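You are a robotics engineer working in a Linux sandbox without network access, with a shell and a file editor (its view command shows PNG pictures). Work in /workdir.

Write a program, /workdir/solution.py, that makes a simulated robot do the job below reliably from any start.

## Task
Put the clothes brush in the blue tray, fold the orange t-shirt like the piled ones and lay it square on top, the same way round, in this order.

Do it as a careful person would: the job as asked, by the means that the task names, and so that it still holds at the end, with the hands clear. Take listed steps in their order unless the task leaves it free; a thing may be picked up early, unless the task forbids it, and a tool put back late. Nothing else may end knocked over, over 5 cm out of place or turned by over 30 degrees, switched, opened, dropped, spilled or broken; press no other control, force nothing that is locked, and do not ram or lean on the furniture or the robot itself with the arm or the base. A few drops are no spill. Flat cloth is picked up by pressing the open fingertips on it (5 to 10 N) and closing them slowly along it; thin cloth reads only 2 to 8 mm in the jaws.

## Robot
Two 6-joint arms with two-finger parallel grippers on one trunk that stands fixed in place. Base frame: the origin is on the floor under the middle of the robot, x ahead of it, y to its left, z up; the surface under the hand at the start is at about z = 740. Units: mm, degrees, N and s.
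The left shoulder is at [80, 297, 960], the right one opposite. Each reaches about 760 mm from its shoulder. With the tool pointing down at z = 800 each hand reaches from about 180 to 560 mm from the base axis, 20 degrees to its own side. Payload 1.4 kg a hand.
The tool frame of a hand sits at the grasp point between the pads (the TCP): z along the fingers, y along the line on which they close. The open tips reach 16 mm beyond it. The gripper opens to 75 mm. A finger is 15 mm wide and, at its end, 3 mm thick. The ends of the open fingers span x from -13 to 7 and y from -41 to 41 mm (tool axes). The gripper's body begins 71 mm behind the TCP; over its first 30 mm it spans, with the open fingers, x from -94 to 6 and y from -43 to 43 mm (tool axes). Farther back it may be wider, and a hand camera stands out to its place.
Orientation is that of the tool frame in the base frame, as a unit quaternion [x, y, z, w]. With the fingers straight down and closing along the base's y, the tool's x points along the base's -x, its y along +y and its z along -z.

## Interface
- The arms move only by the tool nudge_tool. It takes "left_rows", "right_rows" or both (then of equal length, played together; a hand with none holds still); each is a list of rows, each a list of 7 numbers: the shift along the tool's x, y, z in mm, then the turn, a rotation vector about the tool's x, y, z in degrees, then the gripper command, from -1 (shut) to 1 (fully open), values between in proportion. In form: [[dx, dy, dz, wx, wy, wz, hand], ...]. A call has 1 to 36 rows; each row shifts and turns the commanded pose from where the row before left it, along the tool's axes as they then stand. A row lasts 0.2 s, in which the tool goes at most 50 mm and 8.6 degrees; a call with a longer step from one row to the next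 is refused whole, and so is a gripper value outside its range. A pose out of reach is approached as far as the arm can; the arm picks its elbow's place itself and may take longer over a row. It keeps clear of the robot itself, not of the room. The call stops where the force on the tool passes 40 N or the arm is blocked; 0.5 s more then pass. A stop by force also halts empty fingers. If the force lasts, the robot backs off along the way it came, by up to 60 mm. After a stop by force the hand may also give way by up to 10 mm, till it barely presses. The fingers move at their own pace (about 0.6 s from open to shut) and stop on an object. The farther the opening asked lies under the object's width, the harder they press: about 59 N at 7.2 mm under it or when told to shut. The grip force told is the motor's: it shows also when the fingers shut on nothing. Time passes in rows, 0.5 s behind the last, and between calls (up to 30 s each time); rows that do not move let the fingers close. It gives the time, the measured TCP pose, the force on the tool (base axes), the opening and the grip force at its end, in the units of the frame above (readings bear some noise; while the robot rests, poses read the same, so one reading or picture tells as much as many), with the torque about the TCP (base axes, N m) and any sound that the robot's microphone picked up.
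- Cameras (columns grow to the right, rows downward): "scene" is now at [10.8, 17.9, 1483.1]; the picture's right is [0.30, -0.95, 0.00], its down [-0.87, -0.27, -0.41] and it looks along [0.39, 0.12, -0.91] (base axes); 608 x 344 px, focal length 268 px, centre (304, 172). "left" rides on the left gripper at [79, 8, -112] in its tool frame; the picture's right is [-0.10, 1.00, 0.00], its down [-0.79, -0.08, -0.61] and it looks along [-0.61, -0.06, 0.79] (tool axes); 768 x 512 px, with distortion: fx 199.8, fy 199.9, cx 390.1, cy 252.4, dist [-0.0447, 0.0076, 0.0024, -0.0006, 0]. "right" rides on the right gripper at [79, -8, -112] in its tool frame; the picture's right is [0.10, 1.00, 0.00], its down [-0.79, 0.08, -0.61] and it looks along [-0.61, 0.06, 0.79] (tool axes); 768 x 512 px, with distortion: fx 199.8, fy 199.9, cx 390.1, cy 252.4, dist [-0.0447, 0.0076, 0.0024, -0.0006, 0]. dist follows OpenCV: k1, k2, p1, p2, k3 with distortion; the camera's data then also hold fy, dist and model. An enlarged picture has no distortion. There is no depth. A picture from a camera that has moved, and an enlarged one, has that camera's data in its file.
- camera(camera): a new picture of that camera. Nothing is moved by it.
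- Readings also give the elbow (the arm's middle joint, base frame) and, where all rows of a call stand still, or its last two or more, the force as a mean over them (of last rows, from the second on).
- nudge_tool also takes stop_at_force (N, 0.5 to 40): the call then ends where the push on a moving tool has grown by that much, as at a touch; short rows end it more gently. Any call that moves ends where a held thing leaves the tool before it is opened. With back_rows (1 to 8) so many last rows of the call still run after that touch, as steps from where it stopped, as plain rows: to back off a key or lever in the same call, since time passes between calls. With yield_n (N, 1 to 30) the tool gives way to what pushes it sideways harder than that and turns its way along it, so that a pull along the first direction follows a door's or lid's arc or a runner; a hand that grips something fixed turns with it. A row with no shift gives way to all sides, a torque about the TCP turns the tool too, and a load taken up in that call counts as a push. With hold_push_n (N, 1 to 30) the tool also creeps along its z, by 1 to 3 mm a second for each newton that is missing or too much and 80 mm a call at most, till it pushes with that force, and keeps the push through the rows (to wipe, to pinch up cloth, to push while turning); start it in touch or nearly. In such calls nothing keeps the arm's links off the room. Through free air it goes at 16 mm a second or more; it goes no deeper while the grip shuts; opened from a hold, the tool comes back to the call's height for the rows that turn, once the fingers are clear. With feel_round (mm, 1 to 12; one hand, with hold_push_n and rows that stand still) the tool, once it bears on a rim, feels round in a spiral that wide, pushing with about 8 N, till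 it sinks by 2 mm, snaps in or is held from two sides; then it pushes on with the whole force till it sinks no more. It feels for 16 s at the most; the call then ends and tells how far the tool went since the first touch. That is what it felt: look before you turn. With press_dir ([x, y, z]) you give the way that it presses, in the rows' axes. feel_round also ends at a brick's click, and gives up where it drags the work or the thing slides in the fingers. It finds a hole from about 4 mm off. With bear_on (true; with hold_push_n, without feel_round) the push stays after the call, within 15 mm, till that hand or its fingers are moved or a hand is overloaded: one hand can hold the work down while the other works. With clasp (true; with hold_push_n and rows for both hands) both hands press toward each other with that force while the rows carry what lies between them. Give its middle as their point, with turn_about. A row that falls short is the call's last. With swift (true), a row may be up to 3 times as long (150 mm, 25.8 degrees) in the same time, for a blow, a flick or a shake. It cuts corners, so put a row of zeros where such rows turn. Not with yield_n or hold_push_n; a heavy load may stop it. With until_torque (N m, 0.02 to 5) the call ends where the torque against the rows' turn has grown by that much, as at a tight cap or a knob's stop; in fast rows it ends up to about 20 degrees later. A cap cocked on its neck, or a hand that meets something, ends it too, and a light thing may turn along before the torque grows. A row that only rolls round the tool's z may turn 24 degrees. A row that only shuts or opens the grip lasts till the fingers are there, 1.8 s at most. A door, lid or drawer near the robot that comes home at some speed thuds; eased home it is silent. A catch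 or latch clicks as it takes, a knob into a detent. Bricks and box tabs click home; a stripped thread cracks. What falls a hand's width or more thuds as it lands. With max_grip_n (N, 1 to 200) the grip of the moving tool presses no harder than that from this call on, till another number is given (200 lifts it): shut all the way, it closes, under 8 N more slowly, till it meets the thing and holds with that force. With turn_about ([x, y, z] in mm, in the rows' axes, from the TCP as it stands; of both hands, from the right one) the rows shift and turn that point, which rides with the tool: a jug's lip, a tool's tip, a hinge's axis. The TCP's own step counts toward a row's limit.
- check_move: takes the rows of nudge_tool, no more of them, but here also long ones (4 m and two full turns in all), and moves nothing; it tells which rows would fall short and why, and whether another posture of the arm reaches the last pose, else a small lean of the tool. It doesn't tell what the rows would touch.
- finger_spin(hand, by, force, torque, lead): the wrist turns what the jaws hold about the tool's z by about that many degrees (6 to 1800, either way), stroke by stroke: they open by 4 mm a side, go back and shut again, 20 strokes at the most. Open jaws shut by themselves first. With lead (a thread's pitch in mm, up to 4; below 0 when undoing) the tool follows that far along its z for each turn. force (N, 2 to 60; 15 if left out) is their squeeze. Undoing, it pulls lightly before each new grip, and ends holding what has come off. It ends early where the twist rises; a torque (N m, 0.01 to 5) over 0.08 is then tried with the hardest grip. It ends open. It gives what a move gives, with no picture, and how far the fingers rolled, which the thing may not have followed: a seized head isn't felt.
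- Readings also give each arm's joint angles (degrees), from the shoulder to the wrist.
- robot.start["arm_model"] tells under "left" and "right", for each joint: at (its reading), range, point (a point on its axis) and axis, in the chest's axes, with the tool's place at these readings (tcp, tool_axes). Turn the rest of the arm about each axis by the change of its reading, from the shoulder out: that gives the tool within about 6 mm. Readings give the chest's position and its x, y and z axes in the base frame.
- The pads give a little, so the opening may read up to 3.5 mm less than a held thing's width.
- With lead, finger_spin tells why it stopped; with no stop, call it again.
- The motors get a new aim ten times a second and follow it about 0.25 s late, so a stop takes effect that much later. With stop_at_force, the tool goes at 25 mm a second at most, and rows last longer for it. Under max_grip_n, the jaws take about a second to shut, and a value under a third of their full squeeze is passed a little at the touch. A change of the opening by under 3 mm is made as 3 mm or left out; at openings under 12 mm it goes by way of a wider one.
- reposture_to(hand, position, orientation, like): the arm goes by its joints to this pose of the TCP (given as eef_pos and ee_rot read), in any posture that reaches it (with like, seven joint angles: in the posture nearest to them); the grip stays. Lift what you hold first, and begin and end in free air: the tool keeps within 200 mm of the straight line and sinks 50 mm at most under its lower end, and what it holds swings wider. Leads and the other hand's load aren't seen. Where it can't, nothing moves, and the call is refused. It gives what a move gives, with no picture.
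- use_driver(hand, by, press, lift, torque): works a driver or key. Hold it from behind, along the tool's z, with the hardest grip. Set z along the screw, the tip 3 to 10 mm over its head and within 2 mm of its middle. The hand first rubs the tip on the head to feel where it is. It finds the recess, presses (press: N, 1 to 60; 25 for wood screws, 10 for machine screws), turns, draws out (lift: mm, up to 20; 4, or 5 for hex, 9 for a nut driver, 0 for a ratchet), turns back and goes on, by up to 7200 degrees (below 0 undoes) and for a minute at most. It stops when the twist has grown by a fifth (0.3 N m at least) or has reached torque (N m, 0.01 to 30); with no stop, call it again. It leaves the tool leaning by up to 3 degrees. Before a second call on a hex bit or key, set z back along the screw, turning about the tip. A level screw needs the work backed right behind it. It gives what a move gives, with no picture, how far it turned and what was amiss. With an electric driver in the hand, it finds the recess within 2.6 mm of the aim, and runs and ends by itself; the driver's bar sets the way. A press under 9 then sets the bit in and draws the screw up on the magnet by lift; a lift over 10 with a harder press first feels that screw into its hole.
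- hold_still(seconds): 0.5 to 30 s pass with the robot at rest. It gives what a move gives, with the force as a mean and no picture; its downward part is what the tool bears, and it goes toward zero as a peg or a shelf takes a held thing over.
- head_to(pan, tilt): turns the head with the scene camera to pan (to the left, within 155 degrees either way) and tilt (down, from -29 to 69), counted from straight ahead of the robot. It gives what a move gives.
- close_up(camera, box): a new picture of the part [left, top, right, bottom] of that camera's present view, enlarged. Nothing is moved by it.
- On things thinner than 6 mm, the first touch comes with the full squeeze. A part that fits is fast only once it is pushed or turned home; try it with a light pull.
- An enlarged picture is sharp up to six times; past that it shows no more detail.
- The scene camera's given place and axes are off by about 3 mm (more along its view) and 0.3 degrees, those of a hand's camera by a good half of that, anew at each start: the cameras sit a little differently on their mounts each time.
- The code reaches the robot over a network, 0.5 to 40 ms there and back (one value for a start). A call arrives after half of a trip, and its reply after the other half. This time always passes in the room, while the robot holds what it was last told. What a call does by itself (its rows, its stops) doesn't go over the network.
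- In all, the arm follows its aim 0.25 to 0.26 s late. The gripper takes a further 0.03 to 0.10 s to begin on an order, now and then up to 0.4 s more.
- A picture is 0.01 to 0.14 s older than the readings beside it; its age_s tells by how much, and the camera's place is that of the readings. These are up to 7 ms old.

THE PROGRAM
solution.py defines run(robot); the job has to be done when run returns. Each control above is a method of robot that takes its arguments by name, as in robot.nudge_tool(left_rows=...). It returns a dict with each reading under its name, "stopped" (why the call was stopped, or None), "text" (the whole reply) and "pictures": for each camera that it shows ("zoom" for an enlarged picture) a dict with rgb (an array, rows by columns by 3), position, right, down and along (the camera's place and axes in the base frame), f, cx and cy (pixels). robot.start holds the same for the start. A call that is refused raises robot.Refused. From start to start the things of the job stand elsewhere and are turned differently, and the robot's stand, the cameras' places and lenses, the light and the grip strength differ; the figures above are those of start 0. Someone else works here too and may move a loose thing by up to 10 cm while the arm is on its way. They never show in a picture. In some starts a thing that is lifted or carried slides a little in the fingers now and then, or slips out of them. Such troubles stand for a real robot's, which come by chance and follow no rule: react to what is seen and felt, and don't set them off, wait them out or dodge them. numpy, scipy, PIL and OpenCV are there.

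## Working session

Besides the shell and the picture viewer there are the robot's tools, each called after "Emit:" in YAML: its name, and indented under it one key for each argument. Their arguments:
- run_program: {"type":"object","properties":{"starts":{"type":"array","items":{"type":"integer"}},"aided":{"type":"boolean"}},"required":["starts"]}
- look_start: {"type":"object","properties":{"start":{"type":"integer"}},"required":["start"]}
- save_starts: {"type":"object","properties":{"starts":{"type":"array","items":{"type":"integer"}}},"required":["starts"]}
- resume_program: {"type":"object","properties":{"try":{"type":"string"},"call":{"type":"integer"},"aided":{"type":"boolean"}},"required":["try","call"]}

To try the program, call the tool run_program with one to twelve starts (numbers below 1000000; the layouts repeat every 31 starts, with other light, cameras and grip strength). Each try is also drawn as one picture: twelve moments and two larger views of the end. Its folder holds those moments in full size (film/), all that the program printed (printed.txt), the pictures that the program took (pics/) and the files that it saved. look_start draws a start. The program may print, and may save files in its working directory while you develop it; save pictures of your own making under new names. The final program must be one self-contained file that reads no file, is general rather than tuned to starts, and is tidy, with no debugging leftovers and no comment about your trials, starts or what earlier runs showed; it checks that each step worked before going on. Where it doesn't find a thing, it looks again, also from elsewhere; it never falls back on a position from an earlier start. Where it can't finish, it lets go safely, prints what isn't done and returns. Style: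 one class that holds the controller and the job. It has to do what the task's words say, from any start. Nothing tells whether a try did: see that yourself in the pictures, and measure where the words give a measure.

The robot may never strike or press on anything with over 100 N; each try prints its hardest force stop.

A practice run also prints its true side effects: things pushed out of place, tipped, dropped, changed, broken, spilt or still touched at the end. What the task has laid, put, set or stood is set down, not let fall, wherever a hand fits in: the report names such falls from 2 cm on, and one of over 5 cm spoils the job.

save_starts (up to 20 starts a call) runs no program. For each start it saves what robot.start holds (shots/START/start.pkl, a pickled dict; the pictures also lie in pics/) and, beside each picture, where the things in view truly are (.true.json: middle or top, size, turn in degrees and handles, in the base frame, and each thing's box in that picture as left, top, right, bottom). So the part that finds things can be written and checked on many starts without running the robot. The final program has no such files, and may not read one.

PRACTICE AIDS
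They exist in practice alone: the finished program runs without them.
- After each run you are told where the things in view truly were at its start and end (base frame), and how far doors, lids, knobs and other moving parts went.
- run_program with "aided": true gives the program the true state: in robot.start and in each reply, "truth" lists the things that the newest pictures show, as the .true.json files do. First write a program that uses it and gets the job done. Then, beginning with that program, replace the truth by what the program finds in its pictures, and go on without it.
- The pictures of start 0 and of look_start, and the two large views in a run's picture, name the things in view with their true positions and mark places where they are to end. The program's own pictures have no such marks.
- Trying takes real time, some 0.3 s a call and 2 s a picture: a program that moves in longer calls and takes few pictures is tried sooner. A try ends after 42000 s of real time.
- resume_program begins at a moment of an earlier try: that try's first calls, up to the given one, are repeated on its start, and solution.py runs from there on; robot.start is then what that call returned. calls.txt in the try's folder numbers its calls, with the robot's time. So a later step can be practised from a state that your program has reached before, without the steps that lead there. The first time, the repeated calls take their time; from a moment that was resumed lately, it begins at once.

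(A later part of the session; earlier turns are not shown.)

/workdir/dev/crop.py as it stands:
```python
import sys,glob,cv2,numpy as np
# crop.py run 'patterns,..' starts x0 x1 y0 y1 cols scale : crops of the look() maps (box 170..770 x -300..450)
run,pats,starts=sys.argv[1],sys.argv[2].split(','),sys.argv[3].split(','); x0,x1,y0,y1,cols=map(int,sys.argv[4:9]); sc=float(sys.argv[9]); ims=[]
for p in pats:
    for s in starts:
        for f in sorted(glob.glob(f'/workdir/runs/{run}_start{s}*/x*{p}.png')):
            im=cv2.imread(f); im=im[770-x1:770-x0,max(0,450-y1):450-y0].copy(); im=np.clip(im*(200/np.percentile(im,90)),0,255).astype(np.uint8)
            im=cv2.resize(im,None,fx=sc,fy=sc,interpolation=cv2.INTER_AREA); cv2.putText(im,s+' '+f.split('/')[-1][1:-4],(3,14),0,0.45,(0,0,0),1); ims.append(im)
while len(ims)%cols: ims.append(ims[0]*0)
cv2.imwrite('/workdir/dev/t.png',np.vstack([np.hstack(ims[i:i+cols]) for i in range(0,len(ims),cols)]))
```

Emit:
run_program:
  starts: [216,247,278,309,340,371,402,433]
  aided: true

```text
start 216: the program ran to its end; ended at 95 s after 40 calls; force stops 0; side effects: none; picture: runs/018_start216/film.png
truly, at the start (base frame, mm): clothes brush middle [388.0, -111.0, 757.0], turned -23.0 degrees; tee tray top [562.0, -202.0, 744.0], turned -82.0 degrees; orange t-shirt middle [469.0, 222.0, 742.0], its own corners (two of the hem, then the upper outer ends) [[217.0, 30.0, 742.0], [202.0, 394.0, 743.0], [585.0, 502.0, 743.0], [607.0, -47.0, 743.0]], the middle of its top edge [693.0, 231.0, 742.0], 100% lying open; folded club shirt middle [320.0, -296.0, 771.0], turned -94.0 degrees; folded club shirt middle [317.0, -308.0, 750.0], turned -97.0 degrees; blue tray middle [562.0, -202.0, 751.0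], turned -82.0 degrees
truly, at the end (base frame, mm): clothes brush middle [388.0, -111.0, 757.0], turned -23.0 degrees; tee tray top [562.0, -202.0, 744.0], turned -82.0 degrees; orange t-shirt middle [492.0, 129.0, 747.0], its own corners (two of the hem, then the upper outer ends) [[245.0, 114.0, 751.0], [257.0, 180.0, 756.0], [598.0, 77.0, 752.0], [614.0, 160.0, 765.0]], the middle of its top edge [707.0, 128.0, 742.0], 52% lying open; paper tape roll middle [224.0, 560.0, 752.0], turned -90.0 degrees; folded club shirt middle [320.0, -296.0, 771.0], turned -94.0 degrees; folded club shirt middle [317.0, -308.0, 750.0], turned -97.0 degrees; blue tray middle [562.0, -202.0, 751.0], turned -82.0 degrees
truly, parts that move: mailer left inner wall turns from 90 (shut) to 0 (open) degrees: 0 at the start, 0 to 0 on the way, 0 at the end; mailer left wall top turns from 90 (shut) to 0 (open) degrees: 0 at the start, 0 to 0 on the way, 0 at the end; mailer left back ear turns from 90 (shut) to 0 (open) degrees: 0 at the start, 0 to 0 on the way, 0 at the end; mailer left lid wing turns from 90 (shut) to 0 (open) degrees: 0 at the start, 0 to 0 on the way, 0 at the end; mailer left outer wall turns from 90 (shut) to 0 (open) degrees: -0 at the start, -0 to -0 on the way, -0 at the end

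start 247: the program ran to its end; ended at 90 s after 40 calls; force stops 0; side effects: none; picture: runs/018_start247/film.png
truly, at the start (base frame, mm): clothes brush middle [388.0, -111.0, 757.0], turned -23.0 degrees; tee tray top [562.0, -202.0, 744.0], turned -82.0 degrees; orange t-shirt middle [469.0, 222.0, 742.0], its own corners (two of the hem, then the upper outer ends) [[217.0, 30.0, 742.0], [202.0, 394.0, 743.0], [585.0, 502.0, 743.0], [607.0, -47.0, 743.0]], the middle of its top edge [693.0, 231.0, 742.0], 100% lying open; folded club shirt middle [320.0, -296.0, 771.0], turned -94.0 degrees; folded club shirt middle [317.0, -308.0, 750.0], turned -97.0 degrees; blue tray middle [562.0, -202.0, 751.0], turned -82.0 degrees; paper tape roll middle [224.0, 560.0, 752.0], turned -90.0 degrees
truly, at the end (base frame, mm): clothes brush middle [388.0, -111.0, 757.0], turned -23.0 degrees; tee tray top [562.0, -202.0, 744.0], turned -82.0 degrees; orange t-shirt middle [498.0, 111.0, 747.0], its own corners (two of the hem, then the upper outer ends) [[251.0, 96.0, 763.0], [263.0, 140.0, 757.0], [602.0, 53.0, 748.0], [632.0, 155.0, 761.0]], the middle of its top edge [719.0, 102.0, 742.0], 52% lying open; paper tape roll middle [224.0, 560.0, 752.0], turned -90.0 degrees; folded club shirt middle [320.0, -296.0, 771.0], turned -94.0 degrees; folded club shirt middle [317.0, -308.0, 750.0], turned -97.0 degrees; blue tray middle [562.0, -202.0, 751.0], turned -82.0 degrees
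truly, parts that move: mailer left inner wall turns from 90 (shut) to 0 (open) degrees: 0 at the start, 0 to 0 on the way, 0 at the end; mailer left wall top turns from 90 (shut) to 0 (open) degrees: 0 at the start, 0 to 0 on the way, 0 at the end; mailer left outer wall turns from 90 (shut) to 0 (open) degrees: -0 at the start, -0 to -0 on the way, -0 at the end; mailer left back ear turns from 90 (shut) to 0 (open) degrees: 0 at the start, 0 to 0 on the way, 0 at the end; mailer left lid wing turns from 90 (shut) to 0 (open) degrees: 0 at the start, 0 to 0 on the way, 0 at the end; mailer back wall turns from 90 (shut) to 0 (open) degrees: -0 at the start, -0 to -0 on the way, -0 at the end

start 278: the program ran to its end; ended at 102 s after 40 calls; force stops 0; side effects: none; picture: runs/018_start278/film.png
truly, at the start (base frame, mm): clothes brush middle [388.0, -111.0, 757.0], turned -23.0 degrees; tee tray top [562.0, -202.0, 744.0], turned -82.0 degrees; orange t-shirt middle [469.0, 222.0, 742.0], its own corners (two of the hem, then the upper outer ends) [[217.0, 30.0, 742.0], [202.0, 394.0, 743.0], [585.0, 502.0, 743.0], [607.0, -47.0, 743.0]], the middle of its top edge [693.0, 231.0, 742.0], 100% lying open; folded club shirt middle [320.0, -296.0, 771.0], turned -94.0 degrees; folded club shirt middle [317.0, -308.0, 750.0], turned -97.0 degrees; blue tray middle [562.0, -202.0, 751.0], turned -82.0 degrees; paper tape roll middle [224.0, 560.0, 752.0], turned -90.0 degrees
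truly, at the end (base frame, mm): clothes brush middle [388.0, -111.0, 757.0], turned -23.0 degrees; tee tray top [562.0, -202.0, 744.0], turned -82.0 degrees; orange t-shirt middle [494.0, 135.0, 748.0], its own corners (two of the hem, then the upper outer ends) [[255.0, 150.0, 757.0], [271.0, 175.0, 760.0], [614.0, 80.0, 752.0], [610.0, 186.0, 773.0]], the middle of its top edge [701.0, 143.0, 742.0], 49% lying open; paper tape roll middle [224.0, 560.0, 752.0], turned -90.0 degrees; folded club shirt middle [320.0, -296.0, 771.0], turned -94.0 degrees; folded club shirt middle [317.0, -308.0, 750.0], turned -97.0 degrees; blue tray middle [562.0, -202.0, 751.0], turned -82.0 degrees
truly, parts that move: mailer left inner wall turns from 90 (shut) to 0 (open) degrees: 0 at the start, 0 to 0 on the way, 0 at the end; mailer left wall top turns from 90 (shut) to 0 (open) degrees: 0 at the start, 0 to 0 on the way, 0 at the end; mailer left outer wall turns from 90 (shut) to 0 (open) degrees: -0 at the start, -0 to -0 on the way, -0 at the end; mailer left back ear turns from 90 (shut) to 0 (open) degrees: 0 at the start, 0 to 0 on the way, 0 at the end; mailer left front ear turns from 90 (shut) to 0 (open) degrees: -0 at the start, -0 to -0 on the way, -0 at the end; mailer left lid wing turns from 90 (shut) to 0 (open) degrees: 0 at the start, 0 to 0 on the way, 0 at the end

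start 309: the program ran to its end; ended at 99 s after 40 calls; force stops 0; side effects: none; picture: runs/018_start309/film.png
truly, at the start (base frame, mm): clothes brush middle [388.0, -111.0, 757.0], turned -23.0 degrees; tee tray top [562.0, -202.0, 744.0], turned -82.0 degrees; orange t-shirt middle [469.0, 222.0, 742.0], its own corners (two of the hem, then the upper outer ends) [[217.0, 30.0, 742.0], [202.0, 394.0, 743.0], [585.0, 502.0, 743.0], [607.0, -47.0, 743.0]], the middle of its top edge [693.0, 231.0, 742.0], 100% lying open; folded club shirt middle [320.0, -296.0, 771.0], turned -94.0 degrees; folded club shirt middle [317.0, -308.0, 750.0], turned -97.0 degrees; blue tray middle [562.0, -202.0, 751.0], turned -82.0 degrees
truly, at the end (base frame, mm): clothes brush middle [388.0, -111.0, 757.0], turned -23.0 degrees; tee tray top [562.0, -202.0, 744.0], turned -82.0 degrees; orange t-shirt middle [496.0, 114.0, 748.0], its own corners (two of the hem, then the upper outer ends) [[258.0, 103.0, 757.0], [256.0, 144.0, 755.0], [603.0, 92.0, 752.0], [648.0, 128.0, 769.0]], the middle of its top edge [711.0, 92.0, 742.0], 55% lying open; paper tape roll middle [224.0, 560.0, 752.0], turned -90.0 degrees; folded club shirt middle [320.0, -296.0, 771.0], turned -94.0 degrees; folded club shirt middle [317.0, -308.0, 750.0], turned -97.0 degrees; blue tray middle [562.0, -202.0, 751.0], turned -82.0 degrees
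truly, parts that move: mailer left inner wall turns from 90 (shut) to 0 (open) degrees: 0 at the start, 0 to 0 on the way, 0 at the end; mailer left wall top turns from 90 (shut) to 0 (open) degrees: 0 at the start, 0 to 0 on the way, 0 at the end; mailer left outer wall turns from 90 (shut) to 0 (open) degrees: -0 at the start, -0 to -0 on the way, -0 at the end; mailer left back ear turns from 90 (shut) to 0 (open) degrees: 0 at the start, 0 to 0 on the way, 0 at the end; mailer left lid wing turns from 90 (shut) to 0 (open) degrees: 0 at the start, 0 to 0 on the way, 0 at the end

start 340: the program ran to its end; ended at 88 s after 40 calls; force stops 0; side effects: none; picture: runs/018_start340/film.png
truly, at the start (base frame, mm): clothes brush middle [388.0, -111.0, 757.0], turned -23.0 degrees; tee tray top [562.0, -202.0, 744.0], turned -82.0 degrees; orange t-shirt middle [469.0, 222.0, 742.0], its own corners (two of the hem, then the upper outer ends) [[217.0, 30.0, 742.0], [202.0, 394.0, 743.0], [585.0, 502.0, 743.0], [607.0, -47.0, 743.0]], the middle of its top edge [693.0, 231.0, 742.0], 100% lying open; folded club shirt middle [320.0, -296.0, 771.0], turned -94.0 degrees; folded club shirt middle [317.0, -308.0, 750.0], turned -97.0 degrees; blue tray middle [562.0, -202.0, 751.0], turned -82.0 degrees; paper tape roll middle [224.0, 560.0, 752.0], turned -90.0 degrees
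truly, at the end (base frame, mm): clothes brush middle [388.0, -111.0, 757.0], turned -23.0 degrees; tee tray top [562.0, -202.0, 744.0], turned -82.0 degrees; orange t-shirt middle [499.0, 128.0, 748.0], its own corners (two of the hem, then the upper outer ends) [[253.0, 131.0, 752.0], [269.0, 152.0, 759.0], [619.0, 93.0, 758.0], [614.0, 154.0, 763.0]], the middle of its top edge [716.0, 119.0, 742.0], 50% lying open; paper tape roll middle [224.0, 560.0, 752.0], turned -90.0 degrees; folded club shirt middle [320.0, -296.0, 771.0], turned -94.0 degrees; folded club shirt middle [317.0, -308.0, 750.0], turned -97.0 degrees; blue tray middle [562.0, -202.0, 751.0], turned -82.0 degrees
truly, parts that move: mailer left inner wall turns from 90 (shut) to 0 (open) degrees: 0 at the start, 0 to 0 on the way, 0 at the end; mailer left wall top turns from 90 (shut) to 0 (open) degrees: 0 at the start, 0 to 0 on the way, 0 at the end; mailer left outer wall turns from 90 (shut) to 0 (open) degrees: -0 at the start, -0 to -0 on the way, -0 at the end; mailer left back ear turns from 90 (shut) to 0 (open) degrees: 0 at the start, 0 to 0 on the way, 0 at the end; mailer left lid wing turns from 90 (shut) to 0 (open) degrees: 0 at the start, 0 to 0 on the way, 0 at the end

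start 371: the program ran to its end; ended at 90 s after 40 calls; force stops 0; side effects: none; picture: runs/018_start371/film.png
truly, at the start (base frame, mm): clothes brush middle [388.0, -111.0, 757.0], turned -23.0 degrees; tee tray top [562.0, -202.0, 744.0], turned -82.0 degrees; orange t-shirt middle [469.0, 222.0, 742.0], its own corners (two of the hem, then the upper outer ends) [[217.0, 30.0, 742.0], [202.0, 394.0, 743.0], [585.0, 502.0, 743.0], [607.0, -47.0, 743.0]], the middle of its top edge [693.0, 231.0, 742.0], 100% lying open; folded club shirt middle [320.0, -296.0, 771.0], turned -94.0 degrees; folded club shirt middle [317.0, -308.0, 750.0], turned -97.0 degrees; remote middle [249.0, -620.0, 749.0], turned -10.0 degrees; preamp middle [389.0, -630.0, 751.0], turned -98.0 degrees; mailer left inner wall middle [306.0, -741.0, 741.0], turned to 0.0 degrees (shut 90.0, open 0.0); badge carton middle [614.0, -420.0, 770.0], turned -90.0 degrees; mailer left wall top middle [306.0, -775.0, 741.0], turned to 0.0 degrees (shut 90.0, open 0.0); blue tray middle [562.0, -202.0, 751.0], turned -82.0 degrees; mailer left outer wall middle [306.0, -810.0, 741.0], turned to -0.0 degrees (shut 90.0, open 0.0); mailer left front ear middle [217.0, -819.0, 741.0], turned to -0.0 degrees (shut 90.0, open 0.0); mailer left back ear middle [395.0, -819.0, 741.0], turned to 0.0 degrees (shut 90.0, open 0.0)
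truly, at the end (base frame, mm): clothes brush middle [388.0, -111.0, 757.0], turned -23.0 degrees; tee tray top [562.0, -202.0, 744.0], turned -82.0 degrees; orange t-shirt middle [500.0, 110.0, 747.0], its own corners (two of the hem, then the upper outer ends) [[255.0, 105.0, 756.0], [268.0, 127.0, 755.0], [611.0, 56.0, 753.0], [610.0, 123.0, 764.0]], the middle of its top edge [718.0, 114.0, 742.0], 54% lying open; paper tape roll middle [224.0, 560.0, 752.0], turned -90.0 degrees; folded club shirt middle [320.0, -296.0, 771.0], turned -94.0 degrees; folded club shirt middle [317.0, -308.0, 750.0], turned -97.0 degrees; blue tray middle [562.0, -202.0, 751.0], turned -82.0 degrees
truly, parts that move: mailer left inner wall turns from 90 (shut) to 0 (open) degrees: 0 at the start, 0 to 0 on the way, 0 at the end; mailer left wall top turns from 90 (shut) to 0 (open) degrees: 0 at the start, 0 to 0 on the way, 0 at the end; mailer left outer wall turns from 90 (shut) to 0 (open) degrees: -0 at the start, -0 to -0 on the way, -0 at the end; mailer left front ear turns from 90 (shut) to 0 (open) degrees: -0 at the start, -0 to -0 on the way, -0 at the end; mailer left back ear turns from 90 (shut) to 0 (open) degrees: 0 at the start, 0 to 0 on the way, 0 at the end; mailer left lid wing turns from 90 (shut) to 0 (open) degrees: 0 at the start, 0 to 0 on the way, 0 at the end

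start 402: the program ran to its end; ended at 95 s after 40 calls; force stops 0; side effects: none; picture: runs/018_start402/film.png
truly, at the start (base frame, mm): clothes brush middle [388.0, -111.0, 757.0], turned -23.0 degrees; tee tray top [562.0, -202.0, 744.0], turned -82.0 degrees; orange t-shirt middle [469.0, 222.0, 742.0], its own corners (two of the hem, then the upper outer ends) [[217.0, 30.0, 742.0], [202.0, 394.0, 743.0], [585.0, 502.0, 743.0], [607.0, -47.0, 743.0]], the middle of its top edge [693.0, 231.0, 742.0], 100% lying open; folded club shirt middle [320.0, -296.0, 771.0], turned -94.0 degrees; folded club shirt middle [317.0, -308.0, 750.0], turned -97.0 degrees; blue tray middle [562.0, -202.0, 751.0], turned -82.0 degrees
truly, at the end (base frame, mm): clothes brush middle [388.0, -111.0, 757.0], turned -23.0 degrees; tee tray top [562.0, -202.0, 744.0], turned -82.0 degrees; orange t-shirt middle [496.0, 143.0, 748.0], its own corners (two of the hem, then the upper outer ends) [[255.0, 139.0, 751.0], [277.0, 179.0, 760.0], [628.0, 100.0, 750.0], [602.0, 176.0, 769.0]], the middle of its top edge [691.0, 178.0, 742.0], 49% lying open; paper tape roll middle [224.0, 560.0, 752.0], turned -90.0 degrees; folded club shirt middle [320.0, -296.0, 771.0], turned -94.0 degrees; folded club shirt middle [317.0, -308.0, 750.0], turned -97.0 degrees; blue tray middle [562.0, -202.0, 751.0], turned -82.0 degrees
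truly, parts that move: mailer left inner wall turns from 90 (shut) to 0 (open) degrees: 0 at the start, 0 to 0 on the way, 0 at the end; mailer left lid wing turns from 90 (shut) to 0 (open) degrees: 0 at the start, 0 to 0 on the way, 0 at the end; mailer left wall top turns from 90 (shut) to 0 (open) degrees: 0 at the start, 0 to 0 on the way, 0 at the end; mailer left outer wall turns from 90 (shut) to 0 (open) degrees: -0 at the start, -0 to -0 on the way, -0 at the end; mailer left back ear turns from 90 (shut) to 0 (open) degrees: 0 at the start, 0 to 0 on the way, 0 at the end

start 433: the program ran to its end; ended at 90 s after 40 calls; force stops 0; side effects: none; picture: runs/018_start433/film.png
truly, at the start (base frame, mm): clothes brush middle [388.0, -111.0, 757.0], turned -23.0 degrees; tee tray top [562.0, -202.0, 744.0], turned -82.0 degrees; orange t-shirt middle [469.0, 222.0, 742.0], its own corners (two of the hem, then the upper outer ends) [[217.0, 30.0, 742.0], [202.0, 394.0, 743.0], [585.0, 502.0, 743.0], [607.0, -47.0, 743.0]], the middle of its top edge [693.0, 231.0, 742.0], 100% lying open; folded club shirt middle [320.0, -296.0, 771.0], turned -94.0 degrees; folded club shirt middle [317.0, -308.0, 750.0], turned -97.0 degrees; blue tray middle [562.0, -202.0, 751.0], turned -82.0 degrees; paper tape roll middle [224.0, 560.0, 752.0], turned -90.0 degrees
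truly, at the end (base frame, mm): clothes brush middle [388.0, -111.0, 757.0], turned -23.0 degrees; tee tray top [562.0, -202.0, 744.0], turned -82.0 degrees; orange t-shirt middle [496.0, 116.0, 746.0], its own corners (two of the hem, then the upper outer ends) [[254.0, 95.0, 756.0], [255.0, 162.0, 757.0], [611.0, 71.0, 747.0], [617.0, 167.0, 757.0]], the middle of its top edge [716.0, 110.0, 742.0], 56% lying open; paper tape roll middle [224.0, 560.0, 752.0], turned -90.0 degrees; folded club shirt middle [320.0, -296.0, 771.0], turned -94.0 degrees; folded club shirt middle [317.0, -308.0, 750.0], turned -97.0 degrees; blue tray middle [562.0, -202.0, 751.0], turned -82.0 degrees
truly, parts that move: mailer left inner wall turns from 90 (shut) to 0 (open) degrees: 0 at the start, 0 to 0 on the way, 0 at the end; mailer left wall top turns from 90 (shut) to 0 (open) degrees: 0 at the start, 0 to 0 on the way, 0 at the end; mailer left outer wall turns from 90 (shut) to 0 (open) degrees: -0 at the start, -0 to -0 on the way, -0 at the end; mailer left back ear turns from 90 (shut) to 0 (open) degrees: 0 at the start, 0 to 0 on the way, 0 at the end; mailer left front ear turns from 90 (shut) to 0 (open) degrees: -0 at the start, -0 to -0 on the way, -0 at the end; mailer left lid wing turns from 90 (shut) to 0 (open) degrees: 0 at the start, 0 to 0 on the way, 0 at the end
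```

```bash
cd /workdir; for s in 216 247 278 309 340 371 402 433; do echo == $s $(grep held runs/018_start$s/log.txt | cut -c6-); grep -E "!|^slid" runs/018_start$s/log.txt | cut -c1-170; grep ^sleeve runs/018_start$s/log.txt | tail -1; done; grep frame runs/018_start216/log.txt; python3 dev/crop.py 018 5_sleeve,slid 216,247,278,309,340,371,402,433 190 760 -40 360 8 0.5
```

```text
== 216 3.5 2.3 2.6 4.4
      ! left hand out of reach, approached as far as the arm can: row 8 (row 8: the arm would meet the robot's body; short by 10.0 mm and 3.0 degrees)
slid moved [  45. -100.] O [241. 154.] ang -5.9 L [ 96  97  98  98  95  98 113 120  98] R [104 104 105 102  98  90  84  76  67]
sleeve moved [-2. -1.] O [195. 221.] ang 1.9 L [ 92  96 102 107 107 106 105 102 100] R [106 104 103 102  98  92  93  93  92]
== 247 3.8 3.0 3.0 2.8
      ! left hand out of reach, approached as far as the arm can: row 8 (row 8: the arm would meet the robot's body; short by 8.0 mm and 3.0 degrees)
slid moved [  54. -122.] O [241. 113.] ang -0.4 L [ 96 104 111 113 109 106 102  98  96] R [88 93 94 93 92 88 89 89 86]
sleeve moved [-4. -1.] O [187. 227.] ang 1.8 L [ 91 100 110 114 111 108 103  98  93] R [90 92 92 92 91 88 89 91 89]
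== 278 2.7 2.5 4.5 2.9
      ! left hand out of reach, approached as far as the arm can: row 8 (row 8: the arm would meet the robot's body; short by 9.0 mm and 3.0 degrees)
slid moved [  57. -104.] O [243. 162.] ang -7.8 L [ 89  95  99  96  90 107 129 139  31] R [91 96 98 96 93 85 74 66 59]
sleeve moved [-4. -1.] O [184. 224.] ang 1.7 L [ 86  95  97  98  99 101 101  98  95] R [ 92  94  95  95  95  93  94 102 107]
== 309 2.3 2.2 3.2 2.7
      ! left hand out of reach, approached as far as the arm can: row 8 (row 8: the arm would meet the robot's body; short by 8.0 mm and 3.0 degrees)
slid moved [  48. -129.] O [235. 105.] ang 1.5 L [103 111 118 125 124 124 122 118 113] R [86 88 90 84 79 83 93 95 93]
sleeve moved [-2. -1.] O [187. 231.] ang 2.0 L [101 110 116 125 125 125 122 118 112] R [86 89 88 83 74 82 93 97 97]
== 340 2.1 6.3 2.7 3.0
      ! left hand out of reach, approached as far as the arm can: row 8 (row 8: the arm would meet the robot's body; short by 7.0 mm and 2.0 degrees)
slid moved [  55. -104.] O [242. 155.] ang -8.6 L [ 80  84  91  94 101 112 119 122 110] R [95 96 97 95 92 85 78 71 63]
sleeve moved [-6. -2.] O [184. 219.] ang 0.7 L [ 78  83  91  95 100 105 103  98  92] R [95 94 95 93 92 89 96 97 93]
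== 371 2.3 2.8 3.5 1.8
      ! left hand out of reach, approached as far as the arm can: row 8 (row 8: the arm would meet the robot's body; short by 5.0 mm and 1.0 degrees)
slid moved [  49. -111.] O [241. 119.] ang -1.4 L [ 87  94 100 100  98  98  99 100 100] R [ 91  96  99 102 104 104 112 116 116]
sleeve moved [-2. -1.] O [192. 214.] ang 2.1 L [ 83  91  98 100  98  99  98  95  94] R [ 92  95  98 100 102 103 114 121 108]
== 402 4.5 3.2 2.6 1.9
      ! left hand out of reach, approached as far as the arm can: row 8 (row 8: the arm would meet the robot's body; short by 7.0 mm and 3.0 degrees)
slid moved [ 58. -93.] O [245. 171.] ang -9.6 L [ 85  90  90  84  75 126 159  90  29] R [ 99 103 104 102  96  83  67  52  36]
sleeve moved [-3. -1.] O [184. 212.] ang 2.3 L [84 88 88 89 91 94 96 96 95] R [ 99 101 102 103 102 100 110 114 114]
== 433 2.4 3.1 3.1 3.1
      ! left hand out of reach, approached as far as the arm can: row 7 (row 7: the arm would meet the robot's body; short by 10.0 mm and 3.0 degrees)
slid moved [  46. -116.] O [238. 120.] ang -0.7 L [105 109 115 116 112 111 110 107 109] R [ 95  99 102 103 100  96  94  94  93]
sleeve moved [-4. -1.] O [191. 231.] ang 0.3 L [103 105 113 116 116 114 111 107 105] R [96 98 97 97 97 96 95 97 97]
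frame [212. 218.] 1.9 tips {1: array([370.54968736, 261.71943983]), -1: array([ 374.49154188, -262.68637801])} neck 476.99783298655603
```

View /workdir/dev/t.png

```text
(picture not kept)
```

```bash
cd /workdir; grep -B6 -A2 '!' runs/018_start433/log.txt | cut -c1-190; grep -E "^(hem|sleeve)" runs/018_start433/log.txt;  grep -E "^(hem|sleeve)" runs/018_start216/log.txt
```

```text
   pinch left [230.  63. 741.] miss 0.0 q [ 45.  36. 116.  35.  84.  45.] dR [-0.  4. -0.]
[39.5/218] over  | l tip[233  63 801] z[-0.15 -0.01 -0.99] err[3 0 5] F[ 1 -2  2] w29.7/0
[41.0/225] down  | l tip[234  62 743] z[-0.15 -0.   -0.99] err[ 5 -7 11] F[1 0 8] w29.7/0
[42.9/242] close  | l tip[233  61 743] z[-0.15 -0.   -0.99] err[ 5 -7 11] F[1 0 6] w3.1/38
held 3.1
[44.8/261] arc  | l tip[227 173 765] z[-0.12 -0.6  -0.79] err[-2  0  7] F[-2 -2  1] w3.1/37
      ! left hand out of reach, approached as far as the arm can: row 7 (row 7: the arm would meet the robot's body; short by 10.0 mm and 3.0 degrees)
[46.5/269] open  | l tip[233 212 862] z[-0.12 -0.62 -0.78] err[-2 -3 -1] F[-1 -2 -2] w25.2/0
[48.9/270] park  | l tip[309 559 940] z[ 0.16  0.08 -0.98] err[-1 -1 -5] F[ 0 -2 -1] w74.5/0
hem moved [-6.  7.] O [204. 234.] ang 0.3 L [104 108 114 116 132 235 219 168 113] R [183 182 182 182 181 239 275 202 131]
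sleeve moved [-1.  1.] O [203. 233.] ang 0.8 L [105 108 114 115 113 112 110 111  94] R [182 182 182 183 181 238 271 202 119]
hem moved [-8. -3.] O [195. 229.] ang 1.1 L [104 108 114 115 113 113 110 107 107] R [ 94  97 100 121 187 243 217 157  98]
sleeve moved [-4. -1.] O [191. 231.] ang 0.3 L [103 105 113 116 116 114 111 107 105] R [96 98 97 97 97 96 95 97 97]
hem moved [-7.  6.] O [205. 225.] ang 1.6 L [ 93  98 102 111 129 233 218 168 116] R [183 183 182 182 182 239 275 214 145]
sleeve moved [-2.  1.] O [203. 224.] ang 2.1 L [ 94  98 102 107 107 105 104 103 103] R [182 183 183 183 183 239 275 216 143]
hem moved [-6. -4.] O [197. 219.] ang 2.5 L [ 94  97 103 106 107 106 104 103 101] R [107 108 113 114 164 231 211 163 121]
sleeve moved [-2. -1.] O [195. 221.] ang 1.9 L [ 92  96 102 107 107 106 105 102 100] R [106 104 103 102  98  92  93  93  92]
```

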